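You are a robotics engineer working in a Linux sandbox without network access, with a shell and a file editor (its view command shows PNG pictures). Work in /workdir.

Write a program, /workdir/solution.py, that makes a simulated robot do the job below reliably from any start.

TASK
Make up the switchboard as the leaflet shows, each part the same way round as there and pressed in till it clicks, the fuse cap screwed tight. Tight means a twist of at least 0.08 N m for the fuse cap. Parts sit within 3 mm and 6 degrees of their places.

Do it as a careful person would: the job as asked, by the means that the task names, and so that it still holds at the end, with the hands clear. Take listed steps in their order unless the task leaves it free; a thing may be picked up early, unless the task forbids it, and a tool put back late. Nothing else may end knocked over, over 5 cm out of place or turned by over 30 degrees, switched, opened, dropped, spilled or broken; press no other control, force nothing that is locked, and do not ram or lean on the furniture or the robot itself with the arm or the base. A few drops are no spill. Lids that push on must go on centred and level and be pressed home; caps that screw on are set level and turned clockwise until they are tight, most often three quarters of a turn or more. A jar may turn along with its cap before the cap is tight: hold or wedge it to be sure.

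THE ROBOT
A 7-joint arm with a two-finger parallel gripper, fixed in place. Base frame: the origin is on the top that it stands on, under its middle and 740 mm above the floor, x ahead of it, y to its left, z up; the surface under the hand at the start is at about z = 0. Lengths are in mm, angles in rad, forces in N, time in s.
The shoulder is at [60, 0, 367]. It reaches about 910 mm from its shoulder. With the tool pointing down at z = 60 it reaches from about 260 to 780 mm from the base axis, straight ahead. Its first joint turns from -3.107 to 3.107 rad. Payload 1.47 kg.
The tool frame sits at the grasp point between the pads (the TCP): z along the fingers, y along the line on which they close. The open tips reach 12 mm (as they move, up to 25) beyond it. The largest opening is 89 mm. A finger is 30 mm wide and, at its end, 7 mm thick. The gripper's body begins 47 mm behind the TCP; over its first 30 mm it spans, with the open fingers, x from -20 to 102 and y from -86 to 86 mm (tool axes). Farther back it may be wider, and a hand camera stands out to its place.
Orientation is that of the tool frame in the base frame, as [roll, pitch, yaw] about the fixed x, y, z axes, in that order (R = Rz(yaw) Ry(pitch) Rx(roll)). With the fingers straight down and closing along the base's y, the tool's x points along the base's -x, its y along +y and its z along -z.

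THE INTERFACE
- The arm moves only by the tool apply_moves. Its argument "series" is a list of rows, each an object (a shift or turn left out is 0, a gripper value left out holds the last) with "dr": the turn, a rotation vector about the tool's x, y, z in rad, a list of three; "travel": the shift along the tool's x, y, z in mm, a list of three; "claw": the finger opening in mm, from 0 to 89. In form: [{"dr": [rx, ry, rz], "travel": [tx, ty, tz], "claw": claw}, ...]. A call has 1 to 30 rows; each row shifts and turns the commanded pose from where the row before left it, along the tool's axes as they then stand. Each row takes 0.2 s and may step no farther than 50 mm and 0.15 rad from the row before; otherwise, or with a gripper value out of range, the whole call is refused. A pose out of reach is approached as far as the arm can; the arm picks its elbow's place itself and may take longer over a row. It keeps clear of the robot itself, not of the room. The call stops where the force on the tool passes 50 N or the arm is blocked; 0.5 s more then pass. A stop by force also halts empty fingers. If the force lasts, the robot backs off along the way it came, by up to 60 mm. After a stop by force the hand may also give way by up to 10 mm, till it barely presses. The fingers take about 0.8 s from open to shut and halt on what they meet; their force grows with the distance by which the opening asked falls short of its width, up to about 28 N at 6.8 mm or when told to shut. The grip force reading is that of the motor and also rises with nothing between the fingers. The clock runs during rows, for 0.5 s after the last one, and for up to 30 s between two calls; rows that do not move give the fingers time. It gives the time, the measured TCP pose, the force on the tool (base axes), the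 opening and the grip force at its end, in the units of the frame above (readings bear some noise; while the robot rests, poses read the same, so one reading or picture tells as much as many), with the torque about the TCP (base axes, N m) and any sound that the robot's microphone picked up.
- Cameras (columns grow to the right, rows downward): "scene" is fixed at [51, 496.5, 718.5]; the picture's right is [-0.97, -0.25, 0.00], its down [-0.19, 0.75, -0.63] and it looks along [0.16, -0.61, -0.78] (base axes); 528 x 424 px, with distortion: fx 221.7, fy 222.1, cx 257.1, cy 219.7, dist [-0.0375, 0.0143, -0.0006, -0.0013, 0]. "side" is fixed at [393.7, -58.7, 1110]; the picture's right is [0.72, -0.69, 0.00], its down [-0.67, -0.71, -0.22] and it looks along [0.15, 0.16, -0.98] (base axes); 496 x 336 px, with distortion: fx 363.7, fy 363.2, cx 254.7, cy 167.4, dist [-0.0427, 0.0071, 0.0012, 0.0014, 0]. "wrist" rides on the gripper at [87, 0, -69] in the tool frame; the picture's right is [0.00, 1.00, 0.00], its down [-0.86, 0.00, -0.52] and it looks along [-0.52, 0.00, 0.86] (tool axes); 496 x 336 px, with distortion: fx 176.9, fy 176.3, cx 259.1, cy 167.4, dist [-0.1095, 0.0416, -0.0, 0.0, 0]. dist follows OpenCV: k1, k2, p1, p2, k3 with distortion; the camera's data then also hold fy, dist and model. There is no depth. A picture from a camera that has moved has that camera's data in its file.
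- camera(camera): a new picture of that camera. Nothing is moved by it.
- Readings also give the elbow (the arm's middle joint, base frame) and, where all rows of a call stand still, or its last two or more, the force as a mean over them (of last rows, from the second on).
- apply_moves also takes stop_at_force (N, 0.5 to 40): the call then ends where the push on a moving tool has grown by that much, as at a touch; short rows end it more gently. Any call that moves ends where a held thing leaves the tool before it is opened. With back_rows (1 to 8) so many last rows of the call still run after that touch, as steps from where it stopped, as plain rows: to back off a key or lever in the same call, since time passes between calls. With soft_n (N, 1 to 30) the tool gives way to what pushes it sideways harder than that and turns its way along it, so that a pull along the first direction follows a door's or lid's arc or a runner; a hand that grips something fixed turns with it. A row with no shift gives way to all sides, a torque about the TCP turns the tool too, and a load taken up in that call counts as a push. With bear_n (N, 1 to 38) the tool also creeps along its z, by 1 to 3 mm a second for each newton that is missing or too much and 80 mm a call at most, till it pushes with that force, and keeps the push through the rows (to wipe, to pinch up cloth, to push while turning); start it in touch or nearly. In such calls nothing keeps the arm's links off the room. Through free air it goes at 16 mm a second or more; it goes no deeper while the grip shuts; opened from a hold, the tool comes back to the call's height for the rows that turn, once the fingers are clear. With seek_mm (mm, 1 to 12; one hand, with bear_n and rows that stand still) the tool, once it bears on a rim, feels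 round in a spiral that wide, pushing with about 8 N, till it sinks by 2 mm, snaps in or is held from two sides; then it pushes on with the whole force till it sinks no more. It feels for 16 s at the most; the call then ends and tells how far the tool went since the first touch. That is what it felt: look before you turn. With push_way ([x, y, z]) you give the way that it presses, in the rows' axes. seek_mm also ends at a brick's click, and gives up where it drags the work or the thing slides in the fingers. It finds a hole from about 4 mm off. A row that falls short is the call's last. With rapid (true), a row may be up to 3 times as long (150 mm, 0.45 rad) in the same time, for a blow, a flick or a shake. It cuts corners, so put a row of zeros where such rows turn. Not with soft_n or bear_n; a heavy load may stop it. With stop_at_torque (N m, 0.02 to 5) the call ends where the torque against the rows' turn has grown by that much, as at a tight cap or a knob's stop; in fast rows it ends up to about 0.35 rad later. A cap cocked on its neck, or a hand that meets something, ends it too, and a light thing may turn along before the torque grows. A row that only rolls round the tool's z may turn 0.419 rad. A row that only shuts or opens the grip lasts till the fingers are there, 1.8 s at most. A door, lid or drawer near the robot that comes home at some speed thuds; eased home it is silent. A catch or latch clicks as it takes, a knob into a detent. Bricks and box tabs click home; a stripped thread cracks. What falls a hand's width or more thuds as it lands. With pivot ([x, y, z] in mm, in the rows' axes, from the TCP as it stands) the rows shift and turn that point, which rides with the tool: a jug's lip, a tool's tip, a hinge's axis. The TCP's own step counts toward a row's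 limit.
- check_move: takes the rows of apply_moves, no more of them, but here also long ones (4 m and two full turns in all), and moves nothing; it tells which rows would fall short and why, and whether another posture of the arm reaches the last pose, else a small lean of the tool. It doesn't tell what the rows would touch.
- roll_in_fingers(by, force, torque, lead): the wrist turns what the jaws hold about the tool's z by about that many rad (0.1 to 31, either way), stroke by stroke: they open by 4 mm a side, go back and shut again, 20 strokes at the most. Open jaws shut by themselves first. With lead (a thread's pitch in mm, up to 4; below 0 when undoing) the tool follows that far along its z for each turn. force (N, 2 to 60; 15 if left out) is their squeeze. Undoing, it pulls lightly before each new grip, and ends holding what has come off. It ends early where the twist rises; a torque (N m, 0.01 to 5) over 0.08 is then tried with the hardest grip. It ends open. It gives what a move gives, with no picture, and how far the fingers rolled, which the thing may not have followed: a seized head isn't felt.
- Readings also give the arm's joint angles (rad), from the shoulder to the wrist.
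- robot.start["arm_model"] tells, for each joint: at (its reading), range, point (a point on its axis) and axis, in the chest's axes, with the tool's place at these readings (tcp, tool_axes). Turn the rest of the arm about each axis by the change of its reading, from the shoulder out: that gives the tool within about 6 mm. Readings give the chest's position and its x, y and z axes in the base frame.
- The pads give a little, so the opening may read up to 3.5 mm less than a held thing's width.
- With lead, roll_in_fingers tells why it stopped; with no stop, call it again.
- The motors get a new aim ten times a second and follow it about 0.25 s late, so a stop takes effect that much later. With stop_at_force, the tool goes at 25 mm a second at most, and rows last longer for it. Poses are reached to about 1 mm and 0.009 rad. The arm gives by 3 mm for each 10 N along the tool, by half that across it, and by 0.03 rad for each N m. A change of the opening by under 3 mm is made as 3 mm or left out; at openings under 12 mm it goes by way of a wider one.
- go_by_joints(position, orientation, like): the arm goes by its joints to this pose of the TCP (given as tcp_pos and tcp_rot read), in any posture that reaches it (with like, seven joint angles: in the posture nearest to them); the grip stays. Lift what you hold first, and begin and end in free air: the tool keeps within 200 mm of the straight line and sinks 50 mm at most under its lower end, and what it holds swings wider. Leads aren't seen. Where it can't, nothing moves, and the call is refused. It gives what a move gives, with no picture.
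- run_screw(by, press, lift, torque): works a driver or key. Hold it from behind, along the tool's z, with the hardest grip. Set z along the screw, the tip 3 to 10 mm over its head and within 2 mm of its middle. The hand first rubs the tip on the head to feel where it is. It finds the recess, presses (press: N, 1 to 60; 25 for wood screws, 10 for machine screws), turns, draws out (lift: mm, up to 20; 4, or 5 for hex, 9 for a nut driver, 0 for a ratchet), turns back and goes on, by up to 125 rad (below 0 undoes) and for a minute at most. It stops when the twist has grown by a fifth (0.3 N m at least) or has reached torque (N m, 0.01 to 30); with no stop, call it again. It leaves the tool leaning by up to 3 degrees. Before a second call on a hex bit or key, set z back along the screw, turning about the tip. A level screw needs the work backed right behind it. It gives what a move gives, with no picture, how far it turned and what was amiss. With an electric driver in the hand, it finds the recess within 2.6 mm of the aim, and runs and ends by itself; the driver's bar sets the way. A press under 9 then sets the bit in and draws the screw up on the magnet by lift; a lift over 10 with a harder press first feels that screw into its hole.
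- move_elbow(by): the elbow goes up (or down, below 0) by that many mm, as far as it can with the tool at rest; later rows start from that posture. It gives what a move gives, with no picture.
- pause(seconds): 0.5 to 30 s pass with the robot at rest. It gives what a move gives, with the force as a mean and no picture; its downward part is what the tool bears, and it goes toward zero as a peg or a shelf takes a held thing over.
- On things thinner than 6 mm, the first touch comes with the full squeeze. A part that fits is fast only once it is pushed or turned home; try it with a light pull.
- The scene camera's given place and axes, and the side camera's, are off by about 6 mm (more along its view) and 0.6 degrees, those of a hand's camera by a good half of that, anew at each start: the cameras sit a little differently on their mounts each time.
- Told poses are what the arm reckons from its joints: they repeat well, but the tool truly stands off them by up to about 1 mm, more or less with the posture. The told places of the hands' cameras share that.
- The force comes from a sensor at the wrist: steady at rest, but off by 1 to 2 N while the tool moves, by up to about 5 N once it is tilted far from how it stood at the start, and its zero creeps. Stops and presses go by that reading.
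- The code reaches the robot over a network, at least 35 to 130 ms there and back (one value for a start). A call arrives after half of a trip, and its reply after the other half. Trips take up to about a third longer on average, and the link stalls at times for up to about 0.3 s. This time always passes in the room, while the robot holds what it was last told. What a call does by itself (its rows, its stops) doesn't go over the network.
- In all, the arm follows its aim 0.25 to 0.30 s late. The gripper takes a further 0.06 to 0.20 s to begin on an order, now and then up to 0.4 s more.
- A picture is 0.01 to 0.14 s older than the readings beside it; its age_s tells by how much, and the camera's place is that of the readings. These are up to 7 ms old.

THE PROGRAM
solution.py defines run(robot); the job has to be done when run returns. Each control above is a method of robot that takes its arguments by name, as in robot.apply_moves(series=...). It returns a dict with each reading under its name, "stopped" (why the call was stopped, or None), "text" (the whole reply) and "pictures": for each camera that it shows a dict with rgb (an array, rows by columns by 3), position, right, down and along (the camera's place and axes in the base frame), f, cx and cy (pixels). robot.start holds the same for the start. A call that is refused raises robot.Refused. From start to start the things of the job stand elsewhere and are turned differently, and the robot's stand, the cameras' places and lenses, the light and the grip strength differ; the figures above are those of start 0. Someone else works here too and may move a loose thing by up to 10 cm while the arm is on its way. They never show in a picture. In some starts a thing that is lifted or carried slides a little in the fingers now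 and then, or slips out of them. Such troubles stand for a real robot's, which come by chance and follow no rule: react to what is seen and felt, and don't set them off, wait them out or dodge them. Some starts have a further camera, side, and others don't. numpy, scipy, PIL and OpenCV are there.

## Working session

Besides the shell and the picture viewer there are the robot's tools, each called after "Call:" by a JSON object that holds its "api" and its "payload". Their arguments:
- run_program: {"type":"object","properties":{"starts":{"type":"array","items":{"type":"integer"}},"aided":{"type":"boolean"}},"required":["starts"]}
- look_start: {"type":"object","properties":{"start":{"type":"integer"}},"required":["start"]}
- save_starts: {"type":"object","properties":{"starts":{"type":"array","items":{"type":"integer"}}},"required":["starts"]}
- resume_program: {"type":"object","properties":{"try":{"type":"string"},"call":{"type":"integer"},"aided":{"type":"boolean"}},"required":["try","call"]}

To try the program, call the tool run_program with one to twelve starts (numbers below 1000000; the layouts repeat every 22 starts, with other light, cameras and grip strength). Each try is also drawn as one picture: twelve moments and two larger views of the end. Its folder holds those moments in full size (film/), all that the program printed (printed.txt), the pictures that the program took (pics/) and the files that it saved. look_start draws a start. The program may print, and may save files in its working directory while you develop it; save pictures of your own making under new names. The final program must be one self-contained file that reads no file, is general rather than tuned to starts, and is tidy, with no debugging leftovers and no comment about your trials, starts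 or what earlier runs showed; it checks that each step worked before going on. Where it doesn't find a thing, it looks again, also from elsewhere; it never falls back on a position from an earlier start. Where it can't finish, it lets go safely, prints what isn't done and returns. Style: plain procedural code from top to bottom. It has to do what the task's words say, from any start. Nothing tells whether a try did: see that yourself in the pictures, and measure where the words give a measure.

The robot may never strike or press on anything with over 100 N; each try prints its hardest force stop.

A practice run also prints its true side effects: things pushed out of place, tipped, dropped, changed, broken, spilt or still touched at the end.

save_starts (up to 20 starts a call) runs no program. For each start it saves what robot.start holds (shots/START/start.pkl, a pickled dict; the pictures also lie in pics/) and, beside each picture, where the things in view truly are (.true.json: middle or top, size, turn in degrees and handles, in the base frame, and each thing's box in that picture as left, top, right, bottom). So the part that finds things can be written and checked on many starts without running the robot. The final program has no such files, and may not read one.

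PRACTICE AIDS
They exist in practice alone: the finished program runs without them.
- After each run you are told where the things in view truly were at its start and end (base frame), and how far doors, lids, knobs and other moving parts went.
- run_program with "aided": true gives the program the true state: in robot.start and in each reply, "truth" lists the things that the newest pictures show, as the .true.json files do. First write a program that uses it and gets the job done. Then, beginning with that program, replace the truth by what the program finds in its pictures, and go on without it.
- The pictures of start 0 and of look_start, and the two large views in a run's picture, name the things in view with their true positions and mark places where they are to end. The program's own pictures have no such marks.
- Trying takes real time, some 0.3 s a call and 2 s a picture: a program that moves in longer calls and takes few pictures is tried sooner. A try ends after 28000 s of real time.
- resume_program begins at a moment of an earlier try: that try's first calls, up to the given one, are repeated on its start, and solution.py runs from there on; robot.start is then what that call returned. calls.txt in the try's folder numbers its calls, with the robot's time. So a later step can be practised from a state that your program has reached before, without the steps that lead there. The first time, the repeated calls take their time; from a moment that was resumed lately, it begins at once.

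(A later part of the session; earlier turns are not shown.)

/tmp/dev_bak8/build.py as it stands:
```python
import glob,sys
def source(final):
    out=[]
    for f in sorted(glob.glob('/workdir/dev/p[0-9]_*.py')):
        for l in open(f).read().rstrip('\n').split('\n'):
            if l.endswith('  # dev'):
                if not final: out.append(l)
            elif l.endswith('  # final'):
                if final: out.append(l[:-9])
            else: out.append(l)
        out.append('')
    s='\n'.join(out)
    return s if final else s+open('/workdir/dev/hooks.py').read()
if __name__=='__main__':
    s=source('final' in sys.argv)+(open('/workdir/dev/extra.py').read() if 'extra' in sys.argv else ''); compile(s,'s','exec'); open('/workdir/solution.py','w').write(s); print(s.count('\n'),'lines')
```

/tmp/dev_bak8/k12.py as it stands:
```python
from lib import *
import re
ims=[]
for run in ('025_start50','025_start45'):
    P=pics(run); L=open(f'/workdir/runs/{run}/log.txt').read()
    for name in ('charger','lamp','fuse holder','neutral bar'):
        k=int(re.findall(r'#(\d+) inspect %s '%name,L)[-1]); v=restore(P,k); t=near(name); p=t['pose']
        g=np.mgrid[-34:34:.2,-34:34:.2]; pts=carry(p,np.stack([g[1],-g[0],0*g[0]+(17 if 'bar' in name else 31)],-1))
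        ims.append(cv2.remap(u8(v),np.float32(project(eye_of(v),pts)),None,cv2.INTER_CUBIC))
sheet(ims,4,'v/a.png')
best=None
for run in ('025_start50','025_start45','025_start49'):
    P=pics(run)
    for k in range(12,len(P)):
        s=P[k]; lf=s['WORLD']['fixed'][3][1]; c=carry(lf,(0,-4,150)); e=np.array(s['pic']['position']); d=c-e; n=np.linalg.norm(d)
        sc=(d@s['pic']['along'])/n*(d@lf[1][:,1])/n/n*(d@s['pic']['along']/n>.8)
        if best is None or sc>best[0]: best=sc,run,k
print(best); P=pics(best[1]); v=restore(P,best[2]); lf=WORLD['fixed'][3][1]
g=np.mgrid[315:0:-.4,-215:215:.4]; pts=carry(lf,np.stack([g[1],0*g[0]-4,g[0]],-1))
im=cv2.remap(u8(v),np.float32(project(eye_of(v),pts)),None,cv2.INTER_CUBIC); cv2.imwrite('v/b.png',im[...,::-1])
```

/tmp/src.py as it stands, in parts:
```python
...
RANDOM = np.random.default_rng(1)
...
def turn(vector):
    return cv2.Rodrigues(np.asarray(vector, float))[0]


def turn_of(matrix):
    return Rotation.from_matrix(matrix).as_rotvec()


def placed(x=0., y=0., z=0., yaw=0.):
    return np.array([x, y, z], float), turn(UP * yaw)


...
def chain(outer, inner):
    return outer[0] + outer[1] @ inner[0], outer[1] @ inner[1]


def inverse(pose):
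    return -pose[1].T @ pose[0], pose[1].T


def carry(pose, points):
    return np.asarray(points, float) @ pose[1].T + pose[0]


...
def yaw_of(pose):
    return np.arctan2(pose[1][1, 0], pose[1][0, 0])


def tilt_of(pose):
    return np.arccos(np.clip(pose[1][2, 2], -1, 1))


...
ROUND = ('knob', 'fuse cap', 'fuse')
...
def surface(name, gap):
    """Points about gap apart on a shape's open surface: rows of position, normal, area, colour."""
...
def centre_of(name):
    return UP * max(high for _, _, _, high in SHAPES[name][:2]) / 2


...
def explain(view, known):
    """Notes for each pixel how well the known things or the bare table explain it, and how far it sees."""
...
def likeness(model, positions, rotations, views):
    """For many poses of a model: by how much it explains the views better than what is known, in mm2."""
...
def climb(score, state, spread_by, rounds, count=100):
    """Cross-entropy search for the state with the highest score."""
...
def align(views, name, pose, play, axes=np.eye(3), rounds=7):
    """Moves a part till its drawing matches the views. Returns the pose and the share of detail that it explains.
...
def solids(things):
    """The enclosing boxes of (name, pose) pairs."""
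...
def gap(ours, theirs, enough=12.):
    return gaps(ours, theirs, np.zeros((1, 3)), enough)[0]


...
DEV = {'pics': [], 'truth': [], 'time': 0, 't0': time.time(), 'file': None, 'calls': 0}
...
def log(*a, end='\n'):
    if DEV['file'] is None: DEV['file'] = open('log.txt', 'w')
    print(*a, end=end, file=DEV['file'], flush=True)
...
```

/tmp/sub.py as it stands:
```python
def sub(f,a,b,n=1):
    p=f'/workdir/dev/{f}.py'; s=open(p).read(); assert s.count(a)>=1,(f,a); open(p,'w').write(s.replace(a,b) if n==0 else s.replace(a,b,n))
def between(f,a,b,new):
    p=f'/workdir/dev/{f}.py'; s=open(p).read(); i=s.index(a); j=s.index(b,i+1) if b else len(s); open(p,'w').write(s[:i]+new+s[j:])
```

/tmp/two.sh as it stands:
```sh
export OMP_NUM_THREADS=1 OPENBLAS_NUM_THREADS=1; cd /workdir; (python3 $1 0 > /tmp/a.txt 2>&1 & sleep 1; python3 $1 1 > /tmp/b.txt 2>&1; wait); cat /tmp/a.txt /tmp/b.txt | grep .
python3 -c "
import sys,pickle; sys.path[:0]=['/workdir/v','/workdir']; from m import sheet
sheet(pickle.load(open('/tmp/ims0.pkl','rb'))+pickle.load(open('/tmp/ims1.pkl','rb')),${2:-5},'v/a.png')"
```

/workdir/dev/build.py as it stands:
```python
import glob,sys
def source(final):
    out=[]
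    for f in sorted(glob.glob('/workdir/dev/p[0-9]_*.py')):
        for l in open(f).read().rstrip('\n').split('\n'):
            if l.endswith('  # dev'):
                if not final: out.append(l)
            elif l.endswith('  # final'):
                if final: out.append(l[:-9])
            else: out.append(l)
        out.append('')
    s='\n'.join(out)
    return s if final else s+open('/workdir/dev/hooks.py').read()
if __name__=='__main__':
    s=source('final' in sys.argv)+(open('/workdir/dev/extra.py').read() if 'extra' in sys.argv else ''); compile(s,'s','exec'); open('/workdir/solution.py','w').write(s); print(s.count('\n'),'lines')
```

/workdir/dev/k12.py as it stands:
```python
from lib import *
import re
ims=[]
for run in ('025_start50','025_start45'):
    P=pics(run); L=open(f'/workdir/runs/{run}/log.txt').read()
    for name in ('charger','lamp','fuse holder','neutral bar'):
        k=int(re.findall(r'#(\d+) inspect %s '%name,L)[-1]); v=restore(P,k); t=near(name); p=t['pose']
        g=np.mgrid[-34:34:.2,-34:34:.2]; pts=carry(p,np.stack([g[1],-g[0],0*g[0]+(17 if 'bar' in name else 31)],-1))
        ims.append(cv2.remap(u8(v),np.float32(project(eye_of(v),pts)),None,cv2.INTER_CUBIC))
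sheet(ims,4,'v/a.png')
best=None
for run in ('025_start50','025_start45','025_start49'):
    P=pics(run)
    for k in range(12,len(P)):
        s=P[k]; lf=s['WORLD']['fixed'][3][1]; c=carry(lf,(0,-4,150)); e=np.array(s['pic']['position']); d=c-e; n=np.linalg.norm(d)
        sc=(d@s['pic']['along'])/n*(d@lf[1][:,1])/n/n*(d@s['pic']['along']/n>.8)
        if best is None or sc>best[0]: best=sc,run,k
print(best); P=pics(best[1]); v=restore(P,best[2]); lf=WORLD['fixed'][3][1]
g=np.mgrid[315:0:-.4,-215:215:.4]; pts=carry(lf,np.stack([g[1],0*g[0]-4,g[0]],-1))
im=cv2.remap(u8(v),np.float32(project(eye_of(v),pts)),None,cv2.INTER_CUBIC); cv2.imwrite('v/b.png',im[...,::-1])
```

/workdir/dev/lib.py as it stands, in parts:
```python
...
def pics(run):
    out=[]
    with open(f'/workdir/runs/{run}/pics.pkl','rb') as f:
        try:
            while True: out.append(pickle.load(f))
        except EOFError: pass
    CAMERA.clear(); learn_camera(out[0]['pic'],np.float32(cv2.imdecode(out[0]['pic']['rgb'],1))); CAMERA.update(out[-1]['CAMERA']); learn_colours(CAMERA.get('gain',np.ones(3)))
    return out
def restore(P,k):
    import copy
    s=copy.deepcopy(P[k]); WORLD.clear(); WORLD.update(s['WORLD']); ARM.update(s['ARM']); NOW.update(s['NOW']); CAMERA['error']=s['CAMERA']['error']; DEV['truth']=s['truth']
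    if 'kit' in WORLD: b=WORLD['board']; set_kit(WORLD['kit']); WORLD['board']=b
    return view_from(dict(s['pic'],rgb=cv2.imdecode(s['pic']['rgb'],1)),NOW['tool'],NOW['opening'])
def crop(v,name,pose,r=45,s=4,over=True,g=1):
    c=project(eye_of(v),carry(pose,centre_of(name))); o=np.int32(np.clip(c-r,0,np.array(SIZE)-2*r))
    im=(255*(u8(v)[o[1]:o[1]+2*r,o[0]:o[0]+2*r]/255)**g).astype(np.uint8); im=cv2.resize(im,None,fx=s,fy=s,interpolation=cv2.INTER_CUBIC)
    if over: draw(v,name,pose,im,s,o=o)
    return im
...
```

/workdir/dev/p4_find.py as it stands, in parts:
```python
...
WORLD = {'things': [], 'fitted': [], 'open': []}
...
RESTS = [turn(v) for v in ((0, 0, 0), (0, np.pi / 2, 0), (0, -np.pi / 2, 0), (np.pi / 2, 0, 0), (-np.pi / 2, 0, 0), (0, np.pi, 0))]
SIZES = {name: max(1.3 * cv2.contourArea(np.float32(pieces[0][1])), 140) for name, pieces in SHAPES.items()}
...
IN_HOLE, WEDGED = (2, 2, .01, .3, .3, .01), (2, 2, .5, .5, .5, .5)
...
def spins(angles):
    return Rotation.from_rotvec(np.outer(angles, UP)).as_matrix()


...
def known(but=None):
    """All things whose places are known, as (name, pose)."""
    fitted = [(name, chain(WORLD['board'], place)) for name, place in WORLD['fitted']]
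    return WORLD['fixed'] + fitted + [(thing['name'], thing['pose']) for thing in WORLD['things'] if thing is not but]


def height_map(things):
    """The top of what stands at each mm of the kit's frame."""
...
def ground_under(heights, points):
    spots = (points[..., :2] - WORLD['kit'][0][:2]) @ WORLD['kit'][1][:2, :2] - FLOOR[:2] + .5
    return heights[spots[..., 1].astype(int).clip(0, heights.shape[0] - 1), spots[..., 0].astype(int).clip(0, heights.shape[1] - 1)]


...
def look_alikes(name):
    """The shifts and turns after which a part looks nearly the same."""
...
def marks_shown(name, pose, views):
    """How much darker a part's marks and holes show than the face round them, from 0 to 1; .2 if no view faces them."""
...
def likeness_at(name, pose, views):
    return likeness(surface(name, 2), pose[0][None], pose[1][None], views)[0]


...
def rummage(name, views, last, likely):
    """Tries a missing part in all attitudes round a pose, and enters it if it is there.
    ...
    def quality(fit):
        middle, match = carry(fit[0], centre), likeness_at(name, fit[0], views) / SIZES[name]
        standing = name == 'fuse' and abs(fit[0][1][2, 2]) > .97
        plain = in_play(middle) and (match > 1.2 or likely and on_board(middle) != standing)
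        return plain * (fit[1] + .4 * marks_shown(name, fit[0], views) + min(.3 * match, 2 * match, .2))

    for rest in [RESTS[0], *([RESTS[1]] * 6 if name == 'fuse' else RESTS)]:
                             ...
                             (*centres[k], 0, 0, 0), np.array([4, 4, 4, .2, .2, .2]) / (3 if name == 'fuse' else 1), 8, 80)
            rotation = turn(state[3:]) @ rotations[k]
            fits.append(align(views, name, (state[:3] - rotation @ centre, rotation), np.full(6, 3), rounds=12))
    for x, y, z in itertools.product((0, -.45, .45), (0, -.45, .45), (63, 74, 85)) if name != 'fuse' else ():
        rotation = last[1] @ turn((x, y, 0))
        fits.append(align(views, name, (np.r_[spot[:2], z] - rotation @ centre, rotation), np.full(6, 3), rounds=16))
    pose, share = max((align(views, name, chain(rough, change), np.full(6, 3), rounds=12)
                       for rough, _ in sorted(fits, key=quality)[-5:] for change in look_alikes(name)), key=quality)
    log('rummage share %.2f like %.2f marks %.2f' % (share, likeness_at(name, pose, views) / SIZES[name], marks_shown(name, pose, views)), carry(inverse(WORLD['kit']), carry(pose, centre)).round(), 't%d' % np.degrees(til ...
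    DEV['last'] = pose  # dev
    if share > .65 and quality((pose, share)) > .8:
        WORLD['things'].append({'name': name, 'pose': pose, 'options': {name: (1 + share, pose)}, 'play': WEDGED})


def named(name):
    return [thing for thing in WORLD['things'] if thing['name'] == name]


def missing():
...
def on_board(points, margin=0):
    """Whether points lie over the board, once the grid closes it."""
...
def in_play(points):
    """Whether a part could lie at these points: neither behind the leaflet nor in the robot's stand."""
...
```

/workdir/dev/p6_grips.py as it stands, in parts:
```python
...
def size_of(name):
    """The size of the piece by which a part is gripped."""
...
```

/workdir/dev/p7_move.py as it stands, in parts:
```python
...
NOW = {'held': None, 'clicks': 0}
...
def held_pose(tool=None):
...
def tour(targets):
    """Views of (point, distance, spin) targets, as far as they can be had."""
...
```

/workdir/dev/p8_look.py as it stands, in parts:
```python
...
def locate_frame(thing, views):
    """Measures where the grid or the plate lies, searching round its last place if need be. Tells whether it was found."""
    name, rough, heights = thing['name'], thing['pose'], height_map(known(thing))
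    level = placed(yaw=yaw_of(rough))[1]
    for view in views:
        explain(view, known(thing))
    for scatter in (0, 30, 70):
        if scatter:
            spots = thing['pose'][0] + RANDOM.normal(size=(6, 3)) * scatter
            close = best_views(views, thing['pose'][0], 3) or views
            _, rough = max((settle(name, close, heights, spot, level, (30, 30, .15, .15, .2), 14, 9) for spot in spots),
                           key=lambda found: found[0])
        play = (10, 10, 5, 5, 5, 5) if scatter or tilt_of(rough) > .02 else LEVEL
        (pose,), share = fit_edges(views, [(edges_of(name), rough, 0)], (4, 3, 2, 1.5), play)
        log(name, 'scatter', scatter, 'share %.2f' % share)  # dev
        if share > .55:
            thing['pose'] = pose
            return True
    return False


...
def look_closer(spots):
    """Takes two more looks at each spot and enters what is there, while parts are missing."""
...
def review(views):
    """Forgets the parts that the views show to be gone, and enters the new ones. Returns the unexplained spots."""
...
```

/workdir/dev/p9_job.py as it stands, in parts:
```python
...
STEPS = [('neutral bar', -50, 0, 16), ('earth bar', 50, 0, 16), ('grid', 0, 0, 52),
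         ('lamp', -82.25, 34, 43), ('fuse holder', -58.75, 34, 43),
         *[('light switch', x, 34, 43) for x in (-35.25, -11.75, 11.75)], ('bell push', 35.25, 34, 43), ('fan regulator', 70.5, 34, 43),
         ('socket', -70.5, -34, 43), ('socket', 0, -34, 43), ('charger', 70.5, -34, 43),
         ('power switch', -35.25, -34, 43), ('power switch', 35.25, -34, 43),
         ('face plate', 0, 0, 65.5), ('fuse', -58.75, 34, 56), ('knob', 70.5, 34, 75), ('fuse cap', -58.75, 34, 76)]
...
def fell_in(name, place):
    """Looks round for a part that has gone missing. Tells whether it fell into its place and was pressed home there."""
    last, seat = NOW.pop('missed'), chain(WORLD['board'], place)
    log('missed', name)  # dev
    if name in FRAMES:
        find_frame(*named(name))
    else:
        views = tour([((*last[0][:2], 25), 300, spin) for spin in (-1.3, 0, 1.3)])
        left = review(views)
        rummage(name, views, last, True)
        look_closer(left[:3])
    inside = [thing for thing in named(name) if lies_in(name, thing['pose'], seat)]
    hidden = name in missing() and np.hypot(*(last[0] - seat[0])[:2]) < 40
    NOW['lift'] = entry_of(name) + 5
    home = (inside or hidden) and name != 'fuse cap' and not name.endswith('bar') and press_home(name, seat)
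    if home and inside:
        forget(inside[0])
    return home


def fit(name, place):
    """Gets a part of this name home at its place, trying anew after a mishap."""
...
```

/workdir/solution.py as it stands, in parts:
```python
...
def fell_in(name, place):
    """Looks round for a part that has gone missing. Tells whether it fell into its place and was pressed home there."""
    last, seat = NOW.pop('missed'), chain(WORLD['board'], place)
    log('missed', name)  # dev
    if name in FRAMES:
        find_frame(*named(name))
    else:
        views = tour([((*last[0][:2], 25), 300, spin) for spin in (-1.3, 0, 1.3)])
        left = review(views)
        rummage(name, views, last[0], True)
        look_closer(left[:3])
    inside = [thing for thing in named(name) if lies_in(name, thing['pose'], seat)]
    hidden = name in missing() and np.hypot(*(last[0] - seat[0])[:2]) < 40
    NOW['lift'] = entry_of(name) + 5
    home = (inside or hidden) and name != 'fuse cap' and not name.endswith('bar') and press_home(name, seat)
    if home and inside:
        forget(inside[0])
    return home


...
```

View /workdir/v/a.png

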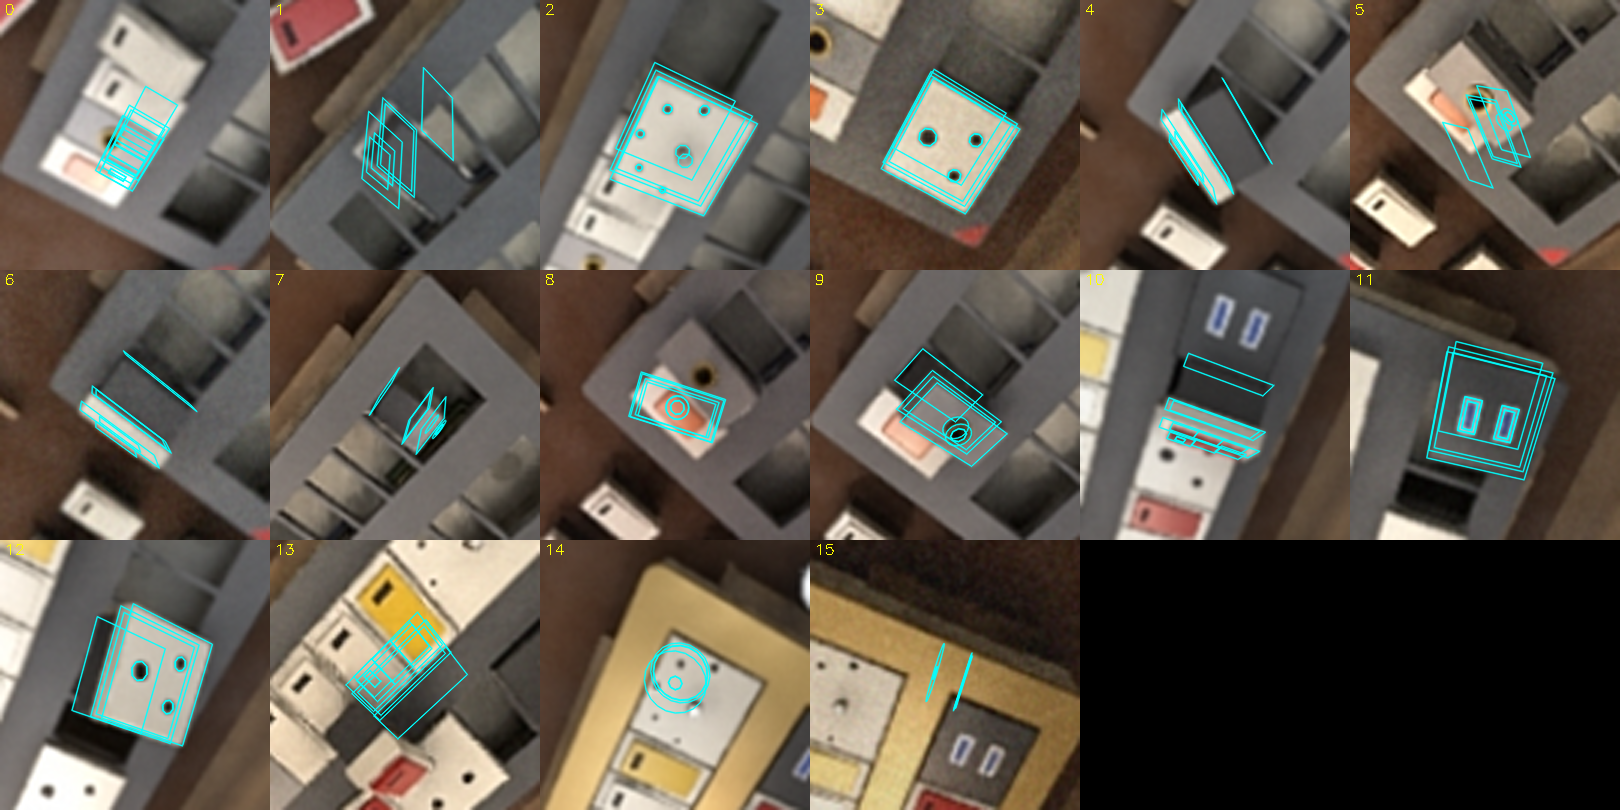

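```bash
cd /workdir; cat > dev/c4.py <<'E'
from lib import *
from PIL import Image
ims=[]
for run,name,k,c,tips in (('030_start68','light switch',42,(-10.6,36.4,73),[(.52,0,0),(-.52,0,0)]),('030_start76','fuse holder',34,(-57.7,37.7,75),[(.35,0,0),(-.35,0,0)]),('024_start32','fuse holder',35,(-62,33,82),[(.2,0,0),(-.2,0,0),(0,.2,0),(0,-.2,0)])):
    P=pics(run); vs=[restore(P,j) for j in (k,k+1,k+2)]; restore(P,k)
    WORLD["things"]=[t for t in WORLD["things"] if t["name"]!=name]
    for v in vs: explain(v,known())
    fits=[]
    for t in tips:
        R=WORLD['board'][1]@turn(t); p=(carry(WORLD['board'],c)-R@centre_of(name),R)
        q,s=align(vs,name,p,np.full(6,3),rounds=16); fits.append((s,q))
        print(run,t,'share %.2f'%s,'each',[round(align([v],name,q,np.full(6,.01),rounds=1)[1],2) for v in vs],'like %.2f'%(likeness_at(name,q,vs)/SIZES[name]),'marks %.2f'%marks_shown(name,q,vs),carry(inverse(WORLD['board']),carry(q,centre_of(name))).round(),np.degrees(turn_of(WORLD['board'][1].T@q[1])).round())
    q=max(fits,key=lambda f:f[0])[1]
    ims+=[crop(v,name,q,30,6) for v in vs]
Image.fromarray(np.vstack([np.hstack(ims[k:k+3]) for k in (0,3,6)])).save('/tmp/a.png')
E
cd dev; python3 c4.py
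```

```text
030_start68 (0.52, 0, 0) share 0.14 each [np.float32(0.19), np.float32(0.06), np.float32(0.16)] like -1.06 marks -0.00 [-11.  29.  70.] [16. -2. -1.]
030_start68 (-0.52, 0, 0) share 0.75 each [np.float32(0.72), np.float32(0.71), np.float32(0.8)] like -0.23 marks 0.57 [-11.  35.  69.] [-28.  -2.   1.]
030_start76 (0.35, 0, 0) share 0.42 each [np.float32(0.35), np.float32(0.49), np.float32(0.34)] like -0.67 marks 0.16 [-57.  38.  70.] [ 3. -6. -2.]
030_start76 (-0.35, 0, 0) share 0.73 each [np.float32(0.78), np.float32(0.74), np.float32(0.67)] like -0.38 marks 0.78 [-58.  37.  72.] [-18.  -1.  -1.]
024_start32 (0.2, 0, 0) share 0.15 each [np.float32(0.53), np.float32(0.18), np.float32(-0.09)] like -0.55 marks 0.43 [-60.  30.  87.] [ -8. -16.   4.]
024_start32 (-0.2, 0, 0) share 0.77 each [np.float32(0.74), np.float32(0.76), np.float32(0.8)] like -0.43 marks 0.93 [-62.  34.  80.] [ -1. -14.   0.]
024_start32 (0, 0.2, 0) share -0.02 each [np.float32(-0.39), np.float32(-0.06), np.float32(0.19)] like -1.18 marks -0.17 [-62.  35.  81.] [ 8.  9. -4.]
024_start32 (0, -0.2, 0) share 0.77 each [np.float32(0.74), np.float32(0.76), np.float32(0.8)] like -0.43 marks 0.93 [-62.  34.  80.] [ -1. -14.   0.]
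```

View /tmp/a.png

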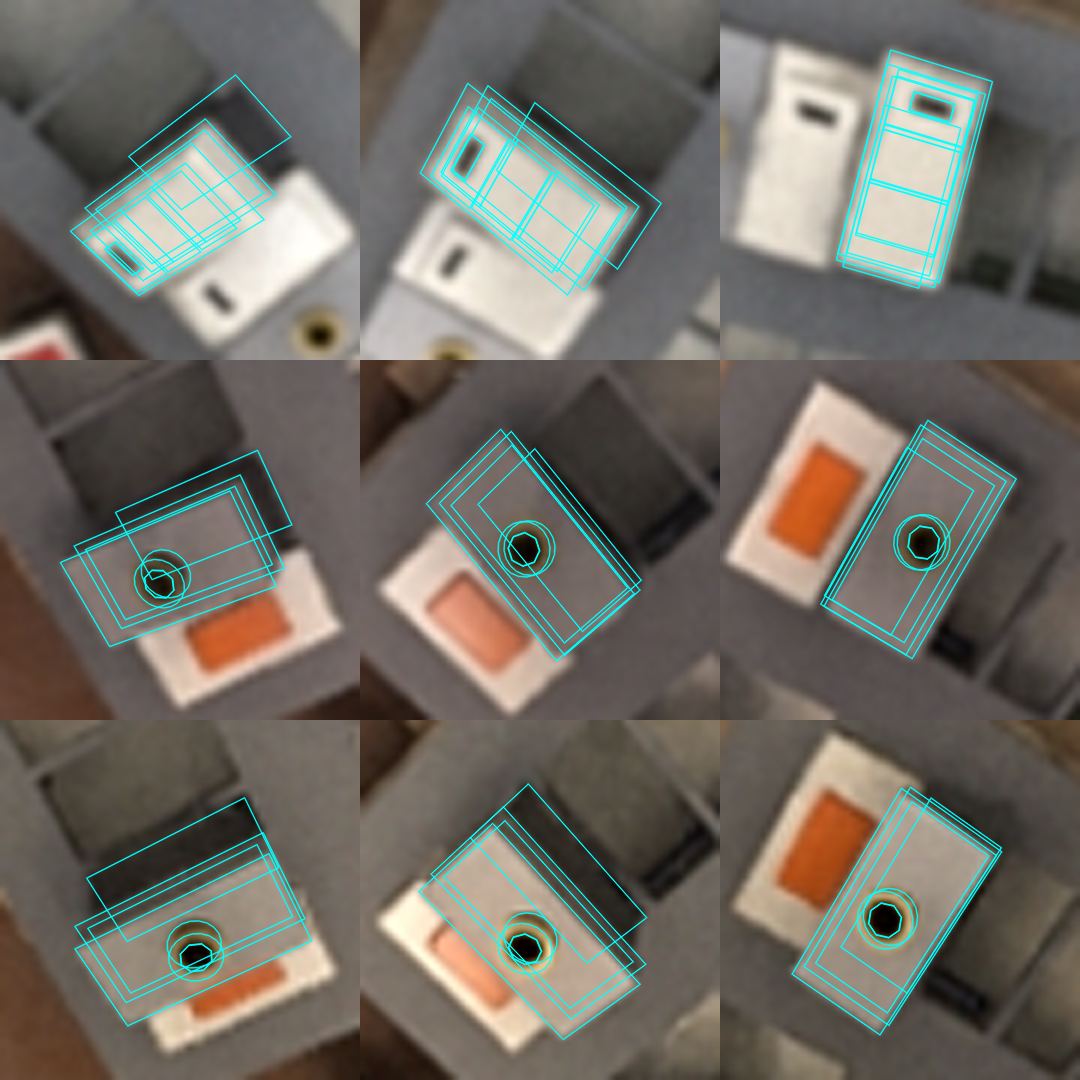

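```bash
cd /workdir; cat > /tmp/e3.py <<'E'
exec(open('/tmp/sub.py').read())
sub('p4_find','''        return plain * (fit[1] + .4 * marks_shown(name, fit[0], views) + min(.3 * match, 2 * match, .2))
''','''        plain = plain and (name in ROUND or gap(solids([(name, fit[0])]), solids(known())) > -3.5)
        return plain * (fit[1] + .4 * marks_shown(name, fit[0], views) + min(.3 * match, .2, 2 * match if name in ROUND else 1))
''')
sub('p4_find',"log('rummage share %.2f like","log('q %.2f' % quality((pose, share)), 'rummage share %.2f like")
E
python3 /tmp/e3.py; bash /tmp/two.sh dev/k9.py 6
```

```text
start68 light switch lost [-10.0, 30.0, 73.0] true [([-10.0, 37.0, 73.0], 30), ([-34.0, 35.0, 62.0], 1)] q 0.54 rummage share 0.52 like -0.22 marks 0.21 [-10.  37.  66.] t16
   plan []14.2s
start46 lamp lost [-105.0, 55.0, 120.0] true [([-49.0, 48.0, 82.0], 180)] q 0.28 rummage share 0.30 like -0.36 marks 0.20 [-50.  48.  92.] t152
   plan []13.3s
start44 fan regulator lost [28.0, 38.0, 144.0] true [([30.0, 31.0, 97.0], 5)] q 1.08 rummage share 0.86 like 0.21 marks 0.38 [30. 32. 94.] t6
   plan (np.float64(0.3), True)22.1s
start36 socket lost [-71.0, -33.0, 115.0] true [([-70.0, -34.0, 60.0], 0)] q 1.26 rummage share 0.90 like 0.20 marks 0.75 [-70. -34.  60.] t0
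   plan (np.float64(0.6), False)19.4s
start59 lamp lost [-82.0, 34.0, 97.0] true [([-96.0, 33.0, 76.0], 85)] q 1.09 rummage share 0.81 like 0.93 marks 0.20 [-95.  33.  76.] t81
   plan (np.float64(0.7), True)13.2s
start32 fuse holder lost [-59.0, 33.0, 97.0] true [([-62.0, 33.0, 82.0], 12)] q 1.02 rummage share 0.77 like -0.43 marks 0.93 [-62.  34.  80.] t14
   plan (np.float64(0.3), True)14.2s
start48 lamp lost [-82.0, 34.0, 97.0] true [([-91.0, 35.0, 76.0], 85)] q 1.10 rummage share 0.82 like 0.84 marks 0.20 [-90.  35.  76.] t80
   plan (np.float64(0.7), True)13.0s
start42 fuse holder lost [42.0, 63.0, 147.0] true [([60.0, 31.0, 38.0], 83)] q 0.90 rummage share 0.68 like 0.44 marks 0.20 [62. 32. 38.] t80
   plan None16.4s
start76 fuse holder lost [-60.0, 33.0, 68.0] true [([-58.0, 37.0, 75.0], 20)] q 0.93 rummage share 0.73 like -0.38 marks 0.78 [-59.  36.  72.] t17
   plan (np.float64(0.4), True)14.1s
start55 fuse holder lost [-59.0, 35.0, 114.0] true [([-60.0, 30.0, 81.0], 21)] q 1.02 rummage share 0.74 like -0.13 marks 0.80 [-60.  30.  80.] t22
   plan (np.float64(0.4), True)13.5s
start44 power switch lost [42.0, -38.0, 99.0] true [([32.0, -38.0, 82.0], 55)] q 1.03 rummage share 0.78 like 0.34 marks 0.37 [ 35. -38.  82.] t56
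   plan (np.float64(0.5), True)14.5s
start39 charger lost [85.0, -36.0, 100.0] true [([92.0, -39.0, 81.0], 0)] q 1.05 rummage share 0.77 like 0.70 marks 0.20 [ 94. -40.  81.] t2
   plan (np.float64(-0.1), False)19.7s
start61 socket lost [-6.0, -29.0, 111.0] true [([2.0, -38.0, 79.0], 35), ([-71.0, -34.0, 59.0], 0)] q 1.17 rummage share 0.87 like 0.10 marks 0.67 [  2. -38.  79.] t34
   plan (np.float64(0.4), True)21.4s
start32 power switch lost [-22.0, 32.0, 130.0] true [([-8.0, 1.0, 91.0], 47), ([-35.0, -35.0, 61.0], 0)] q -0.00 rummage share 0.10 like -1.49 marks 0.00 [-19.  33.  80.] t38
   plan []15.7s
start59 knob lost [77.0, 29.0, 116.0] true [] q 0.08 rummage share 0.00 like 0.00 marks 0.20 [73. 45. 51.] t173
   plan []10.3s
start36 knob lost [104.0, -11.0, 145.0] true [] q 0.08 rummage share 0.00 like 0.00 marks 0.20 [95. -9. 49.] t83
   plan []6.1s
```

View /workdir/v/a.png

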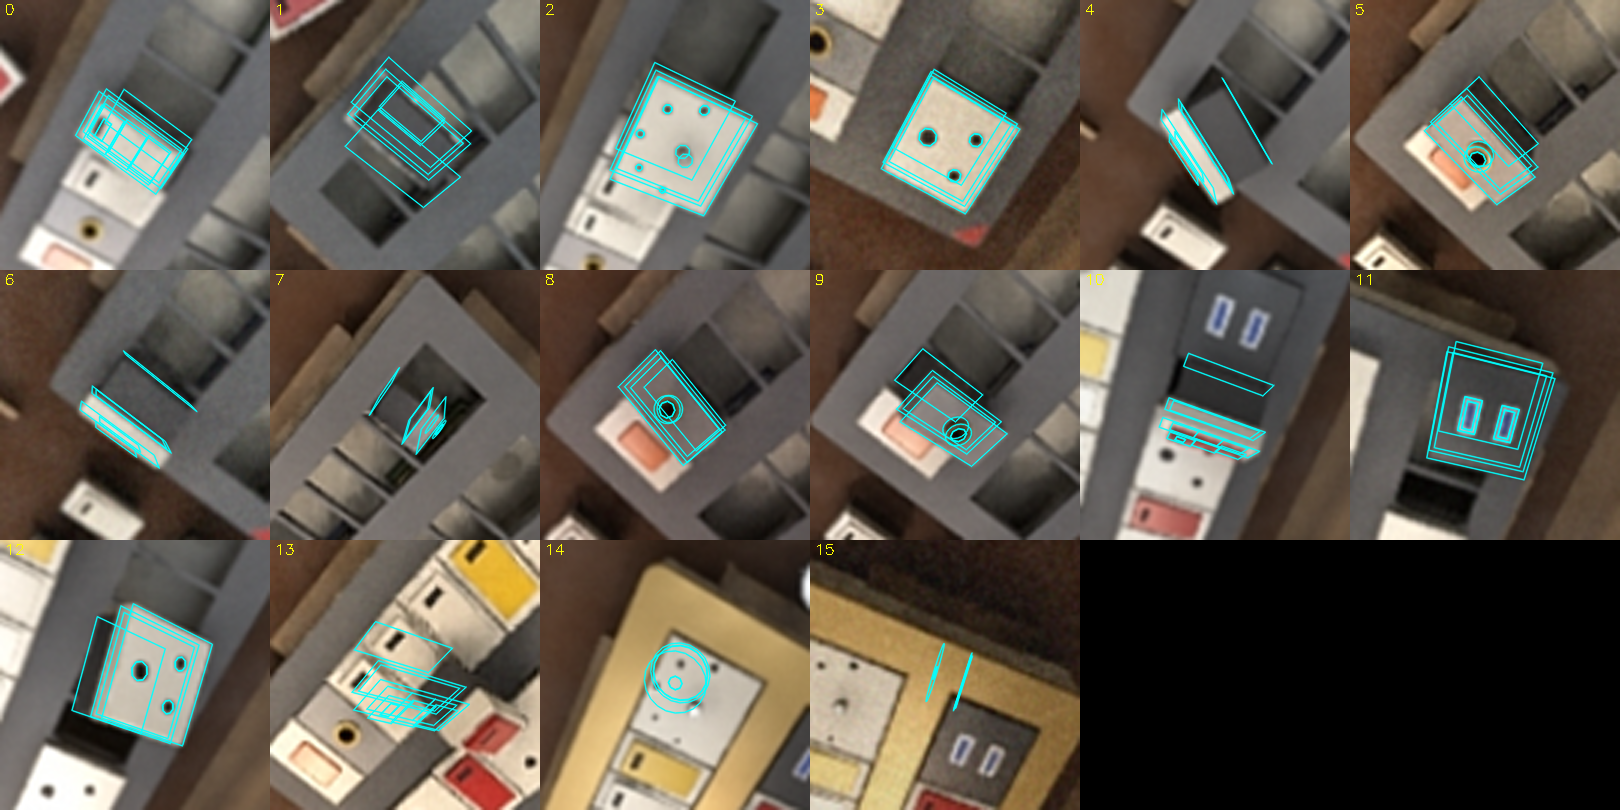

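```bash
cd /workdir; cat > /tmp/e4.py <<'E'
exec(open('/tmp/sub.py').read())
between('p4_find','def rummage(','def named(','''def rummage(name, views, last, likely):
    """Tries a missing part in all attitudes round a pose, and enters it if it is there.

    This finds the thin fuse; where the part is likely to be, it also finds one that has tumbled onto the board.
    """
    centre, thin, heights, fits = centre_of(name), name == 'fuse', height_map(known()), []
    if name not in missing() or not views or not (thin or likely and on_board(last[0], 40)):
        return
    play, others = np.array([4, 4, 4, .2, .2, .2]) / (3 if thin else 1), solids(known())
    for view in views:
        explain(view, known())

    def score(middles, rotations):
        return likeness(surface(name, 4 if thin else 6), middles - rotations @ centre, rotations, views)

    def tried(middle, rotation):
        pose, share = align(views, name, (middle - rotation @ centre, rotation), np.full(6, 3), rounds=12)
        middle, match = carry(pose, centre), likeness_at(name, pose, views) / SIZES[name]
        standing = thin and abs(pose[1][2, 2]) > .97
        plain = in_play(middle) and (match > 1.2 or likely and on_board(middle) != standing)
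        doubt = 2 * match if name in ROUND else .1 * (gap(solids([(name, pose)]), others) + 3.5)
        return plain * (share + .4 * marks_shown(name, pose, views) + min(.3 * match, .2) + min(doubt, 0)), share, pose

    for rest in [RESTS[0], *([RESTS[1]] * 6 if thin else RESTS)]:
        tips = RANDOM.normal(size=(12000, 3)) * RANDOM.choice((0, 0, .4), (12000, 1))
        rotations = spins(RANDOM.uniform(0, 7, 12000)) @ Rotation.from_rotvec(tips).as_matrix() @ rest
        middles = RANDOM.normal((*last[0][:2], 72 + size_of(name).min() / 3), (55, 55, 0) if thin else (25, 25, 8), (12000, 3))
        if thin:
            middles[:, 2] = ground_under(heights, middles) + 3 + 13 * abs(rotations[:, 2, 2]) * RANDOM.integers(2, size=12000)
        scores = np.concatenate([score(middles[k:k + 2000], rotations[k:k + 2000]) for k in range(0, 12000, 2000)])
        for k in np.argsort(-scores)[:5]:
            _, state = climb(lambda states: score(states[:, :3], Rotation.from_rotvec(states[:, 3:]).as_matrix() @ rotations[k]),
                             (*middles[k], 0, 0, 0), play, 8, 80)
            fits.append(tried(state[:3], turn(state[3:]) @ rotations[k]))
    for x, y, z in itertools.product((0, -.45, .45), (0, -.45, .45), (63, 74, 85)) if not thin else ():
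        fits.append(tried(np.r_[last[0][:2], z], last[1] @ turn((x, y, 0))))
    fits = sorted(fits, key=lambda fit: fit[0])[-8:]
    for change, k in itertools.product((look_alikes(name) * 16)[:16], range(8)):
        pose, nudge = chain(fits[k][2], change), RANDOM.normal(size=6) * play * .6
        fits[k] = max(fits[k], tried(carry(pose, centre) + nudge[:3], turn(nudge[3:]) @ pose[1]), key=lambda fit: fit[0])
    quality, share, pose = max(fits, key=lambda fit: fit[0])
    log('q %.2f rummage share %.2f like %.2f marks %.2f' % (quality, share, likeness_at(name, pose, views) / SIZES[name], marks_shown(name, pose, views)), carry(inverse(WORLD['kit']), carry(pose, centre)).round(), 't%d' % np.degrees(tilt_of(pose)))  # dev
    DEV['last'] = pose  # dev
    if share > .65 and quality > .8:
        WORLD['things'].append({'name': name, 'pose': pose, 'options': {name: (1 + share, pose)}, 'play': WEDGED})


''')
E
python3 /tmp/e4.py; bash /tmp/two.sh dev/k9.py 6; cat dev/k11.py
```

```text
start68 light switch lost [-10.0, 30.0, 73.0] true [([-10.0, 37.0, 73.0], 30), ([-34.0, 35.0, 62.0], 1)] q 0.91 rummage share 0.74 like -0.19 marks 0.56 [-12.  35.  70.] t28
   plan (np.float64(0.6), True)28.9s
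start46 lamp lost [-105.0, 55.0, 120.0] true [([-49.0, 48.0, 82.0], 180)] q 0.58 rummage share 0.52 like -0.06 marks 0.20 [-81.  36.  53.] t174
   plan []28.8s
start44 fan regulator lost [28.0, 38.0, 144.0] true [([30.0, 31.0, 97.0], 5)] q 1.08 rummage share 0.87 like 0.21 marks 0.38 [30. 32. 94.] t5
   plan (np.float64(0.3), True)44.9s
start36 socket lost [-71.0, -33.0, 115.0] true [([-70.0, -34.0, 60.0], 0)] q 1.26 rummage share 0.90 like 0.20 marks 0.75 [-70. -34.  60.] t0
   plan (np.float64(0.6), False)38.3s
start59 lamp lost [-82.0, 34.0, 97.0] true [([-96.0, 33.0, 76.0], 85)] q 1.10 rummage share 0.82 like 0.94 marks 0.20 [-95.  33.  76.] t81
   plan (np.float64(0.7), True)26.6s
start32 fuse holder lost [-59.0, 33.0, 97.0] true [([-62.0, 33.0, 82.0], 12)] q 1.02 rummage share 0.77 like -0.42 marks 0.93 [-62.  34.  80.] t14
   plan (np.float64(0.3), True)29.4s
start48 lamp lost [-82.0, 34.0, 97.0] true [([-91.0, 35.0, 76.0], 85)] q 1.10 rummage share 0.82 like 0.80 marks 0.20 [-90.  35.  77.] t80
   plan (np.float64(0.7), True)27.4s
start42 fuse holder lost [42.0, 63.0, 147.0] true [([60.0, 31.0, 38.0], 83)] q 0.93 rummage share 0.71 like 0.46 marks 0.20 [61. 33. 38.] t81
   plan None31.0s
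start76 fuse holder lost [-60.0, 33.0, 68.0] true [([-58.0, 37.0, 75.0], 20)] q 0.96 rummage share 0.76 like -0.38 marks 0.78 [-59.  36.  73.] t18
   plan (np.float64(0.4), True)29.0s
start55 fuse holder lost [-59.0, 35.0, 114.0] true [([-60.0, 30.0, 81.0], 21)] q 1.02 rummage share 0.74 like -0.13 marks 0.80 [-60.  30.  80.] t23
   plan (np.float64(0.4), True)27.7s
start44 power switch lost [42.0, -38.0, 99.0] true [([32.0, -38.0, 82.0], 55)] q 1.03 rummage share 0.78 like 0.34 marks 0.38 [ 35. -38.  82.] t56
   plan (np.float64(0.5), True)30.8s
start39 charger lost [85.0, -36.0, 100.0] true [([92.0, -39.0, 81.0], 0)] q 1.05 rummage share 0.77 like 0.70 marks 0.20 [ 94. -40.  81.] t3
   plan (np.float64(-0.1), False)38.3s
start61 socket lost [-6.0, -29.0, 111.0] true [([2.0, -38.0, 79.0], 35), ([-71.0, -34.0, 59.0], 0)] q 1.17 rummage share 0.87 like 0.10 marks 0.67 [  2. -38.  79.] t34
   plan (np.float64(0.4), True)38.0s
start32 power switch lost [-22.0, 32.0, 130.0] true [([-8.0, 1.0, 91.0], 47), ([-35.0, -35.0, 61.0], 0)] q 1.02 rummage share 0.69 like 0.40 marks 0.53 [-8.  5. 90.] t48
   plan (np.float64(0.4), True)33.7s
start59 knob lost [77.0, 29.0, 116.0] true [] q 0.72 rummage share 0.44 like 1.38 marks 0.20 [140.  -3.  35.] t64
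   plan []21.9s
start36 knob lost [104.0, -11.0, 145.0] true [] q 0.76 rummage share 0.71 like -0.01 marks 0.20 [ 87. -36.  56.] t147
   plan []11.3s
from lib import *
import re
ims=[]
for s in (45,47,49,50,52,53,57,58,62,65)[int(sys.argv[1])::2]:
    run='025_start%d'%s; L=open(f'/workdir/runs/{run}/log.txt').read(); i=L.index('LOST fuse 0'); k=int(re.search(r'#(\d+)',L[i:]).group(1))
    last=[float(x) for x in re.search(r'\[(.*?)\]',L[i:]).group(1).split()]
    P=pics(run); vs=[restore(P,j) for j in (k,k+1,k+2)]; restore(P,k); I=inverse(WORLD['kit'])
    print(s,[(carry(I,t['centre']).round().tolist(),t['tilt']) for t in P[k+1]['truth'] if t['name']=='cartridge fuse'],end=' ')
    rummage('fuse',vs,carry(WORLD['kit'],last),45)
    for th in named('fuse'):
        t=time.time(); pl=fitting_plan(th,placed(*STEPS[16][1:])); pl=pl or staging_plan(th)
        print('    ',pl and 'cost %.1f stage %s lean %d open %d'%(pl['cost'],'rest' in pl,np.degrees(np.arccos(-pl['tool'][1][2,2])),pl['opening']),'%.1fs'%(time.time()-t))
    ims.append(crop(vs[1],'fuse',DEV['last'],40,3))
pickle.dump(ims,open('/tmp/ims%s.pkl'%sys.argv[1],'wb'))
```

View /workdir/v/a.png

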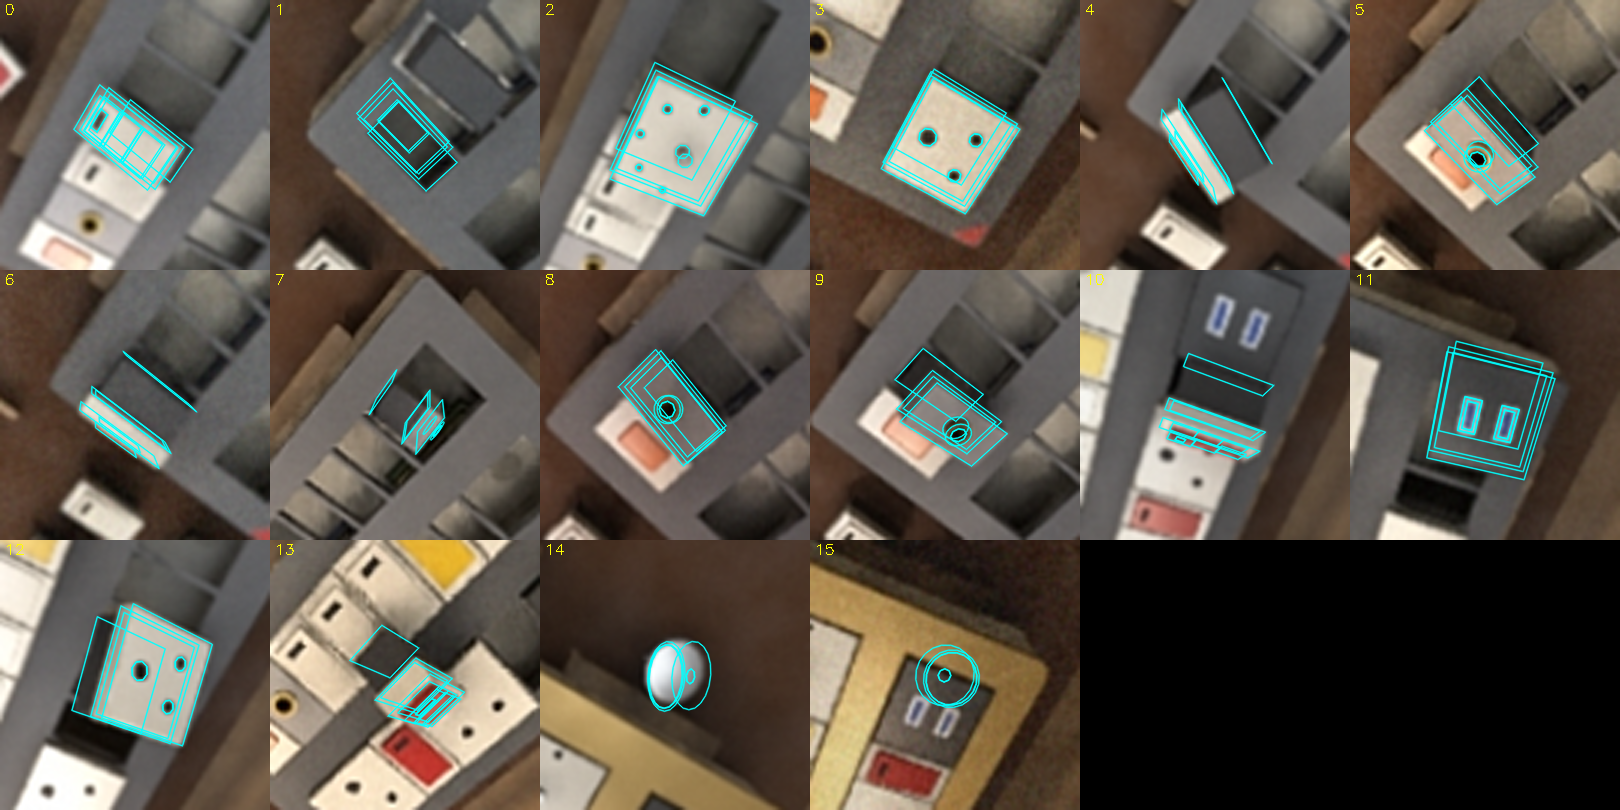

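```bash
cd /workdir; cat > /tmp/e5.py <<'E'
exec(open('/tmp/sub.py').read())
sub('p4_find','''        doubt = 2 * match if name in ROUND else .1 * (gap(solids([(name, pose)]), others) + 3.5)
''','''        room = gap(solids([(name, pose)]), others)
        doubt = min(2 * match, .1 * (room + 15)) if name in ROUND else .1 * (room + 3.5)
''')
sub('p9_job','''    else:
        views = tour([((*last[0][:2], 25), 300, spin) for spin in (-1.3, 0, 1.3)])
        left = review(views)
        rummage(name, views, last[0], True)
        look_closer(left[:3])
'''.replace('last[0], True','last, True'),'''    else:
        for distance, spins_to_try in ((300, (-1.3, 0, 1.3)), (240, (-1.9, -.6, .7))):
            views = tour([((*last[0][:2], 25), distance, spin) for spin in spins_to_try])
            left = review(views)
            rummage(name, views, last, True)
            look_closer(left[:3])
            if name not in missing():
                break
''')
sub('hooks','''    return True
DEV''','''    if 'missed' in s:
        NOW['missed'] = s['missed']; name, *spot = STEPS[len(WORLD['fitted'])]; NOW['clicks'] = 0
        if fell_in(name, placed(*spot)): WORLD['open'].remove(name); WORLD['fitted'].append((name, placed(*spot)))
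    if 'stop' in s: del STEPS[s['stop']:]
    return True
DEV''')
E
python3 /tmp/e5.py; sed -i "s/rummage('fuse',vs,carry(WORLD\['kit'\],last),45)/rummage('fuse',vs,placed(*carry(WORLD['kit'],last)),True)/" dev/k11.py; bash /tmp/two.sh dev/k11.py 5; cat > dev/c5.py <<'E'
from lib import *
for run,k,name,last,stop in (('030_start76',34,'fuse holder',(-60,33,20),9),('030_start68',42,'light switch',(-10,30,20),16)):
    P=pics(run); restore(P,k-1); yaw=yaw_of(held_pose()); s=P[k]; s['missed']=placed(*carry(WORLD['kit'],last),yaw); s['stop']=stop; del s['pic']
    pickle.dump(s,open(f'/workdir/runs/{run}/drop.pkl','wb'))
E
cd dev; python3 c5.py; cd ..; python3 dev/build.py; for s in 76 68; do grep -n "camera" runs/030_start$s/calls.txt | sed -n "$([ $s = 76 ] && echo 34,35 || echo 42,43)p" | cut -c1-200; done
```

```text
45 [([-71.0, 11.0, 78.0], 95)] q 0.08 rummage share 0.00 like 0.00 marks 0.20 [ 61. -83.  27.] t8
49 [([-30.0, 168.0, 15.0], 90)] q 1.21 rummage share 0.93 like 3.17 marks 0.20 [-30. 170.  14.] t91
     cost 5.8 stage False lean 25 open 23 0.2s
52 [([-11.0, 122.0, 15.0], 90)] q 1.19 rummage share 0.91 like 3.12 marks 0.20 [-11. 123.  15.] t94
     cost 9.9 stage True lean 0 open 24 2.6s
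57 [([-19.0, 154.0, 22.0], 120)] q 1.16 rummage share 0.88 like 2.09 marks 0.20 [-21. 153.  20.] t52
     cost 4.2 stage False lean 15 open 23 0.8s
62 [] q 0.00 rummage share 0.00 like 0.00 marks 0.20 [-93. 235.   2.] t63
47 [([-85.0, 110.0, 15.0], 90)] q 1.18 rummage share 0.90 like 2.86 marks 0.20 [-86. 110.  15.] t89
     cost 3.9 stage False lean 51 open 16 0.6s
50 [([-14.0, 114.0, 15.0], 90)] q 1.19 rummage share 0.91 like 3.26 marks 0.20 [-15. 113.  15.] t92
     cost 5.3 stage False lean 33 open 16 0.4s
53 [([-69.0, 68.0, 77.0], 90)] q 0.77 rummage share 0.64 like 0.15 marks 0.20 [-56.  58.  81.] t14
58 [([-45.0, 214.0, 3.0], 90)] q 0.08 rummage share 0.00 like 0.00 marks 0.20 [-38. -86.  25.] t1
65 [] q 1.09 rummage share 0.85 like 0.54 marks 0.20 [-13.  96.  27.] t2
     None 10.2s
1901 lines
193:193 271.3 s camera
200:200 278.6 s camera
257:257 361.5 s camera
264:264 370.9 s camera
```

```bash
cd /workdir; cp v/a.png /tmp/new.png; mkdir -p /tmp/cur; cp dev/p4_find.py /tmp/cur/; cp /tmp/dev_bak8/p4_find.py dev/; sed "s/placed(\*carry(WORLD\['kit'\],last)),True/carry(WORLD['kit'],last),True/" dev/k11.py > dev/k12.py; bash /tmp/two.sh dev/k12.py 5; cp /tmp/cur/p4_find.py dev/; python3 -c "
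from PIL import Image; import numpy as np
Image.fromarray(np.vstack([np.array(Image.open(f).convert('RGB')) for f in ('/tmp/new.png','v/a.png')])).save('/tmp/a.png')"
```

```text
45 [([-71.0, 11.0, 78.0], 95)] rummage share 0.00 like 0.00 marks 0.20 [ 61. -83.  27.] t8
49 [([-30.0, 168.0, 15.0], 90)] rummage share 0.93 like 3.09 marks 0.20 [-30. 170.  14.] t87
     cost 5.8 stage False lean 24 open 23 0.2s
52 [([-11.0, 122.0, 15.0], 90)] rummage share 0.91 like 3.09 marks 0.20 [-11. 123.  15.] t93
     cost 12.1 stage True lean 18 open 23 2.5s
57 [([-19.0, 154.0, 22.0], 120)] rummage share 0.87 like 2.02 marks 0.20 [-21. 154.  21.] t125
     cost 4.1 stage False lean 16 open 23 0.8s
62 [] rummage share 0.81 like 0.09 marks 0.20 [  2. 149.  39.] t8
     cost -0.3 stage False lean 8 open 23 0.6s
47 [([-85.0, 110.0, 15.0], 90)] rummage share 0.90 like 2.84 marks 0.20 [-86. 110.  16.] t91
     cost 3.8 stage False lean 51 open 23 0.6s
50 [([-14.0, 114.0, 15.0], 90)] rummage share 0.91 like 3.30 marks 0.20 [-15. 113.  15.] t88
     cost 5.5 stage False lean 36 open 24 0.3s
53 [([-69.0, 68.0, 77.0], 90)] rummage share 0.54 like 0.09 marks 0.20 [-57.  43.  77.] t149
58 [([-45.0, 214.0, 3.0], 90)] rummage share 0.00 like 0.00 marks 0.20 [121. -61.  26.] t2
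65 [] rummage share 0.84 like 0.53 marks 0.20 [-13.  96.  27.] t177
     cost 12.9 stage True lean 27 open 16 10.6s
```

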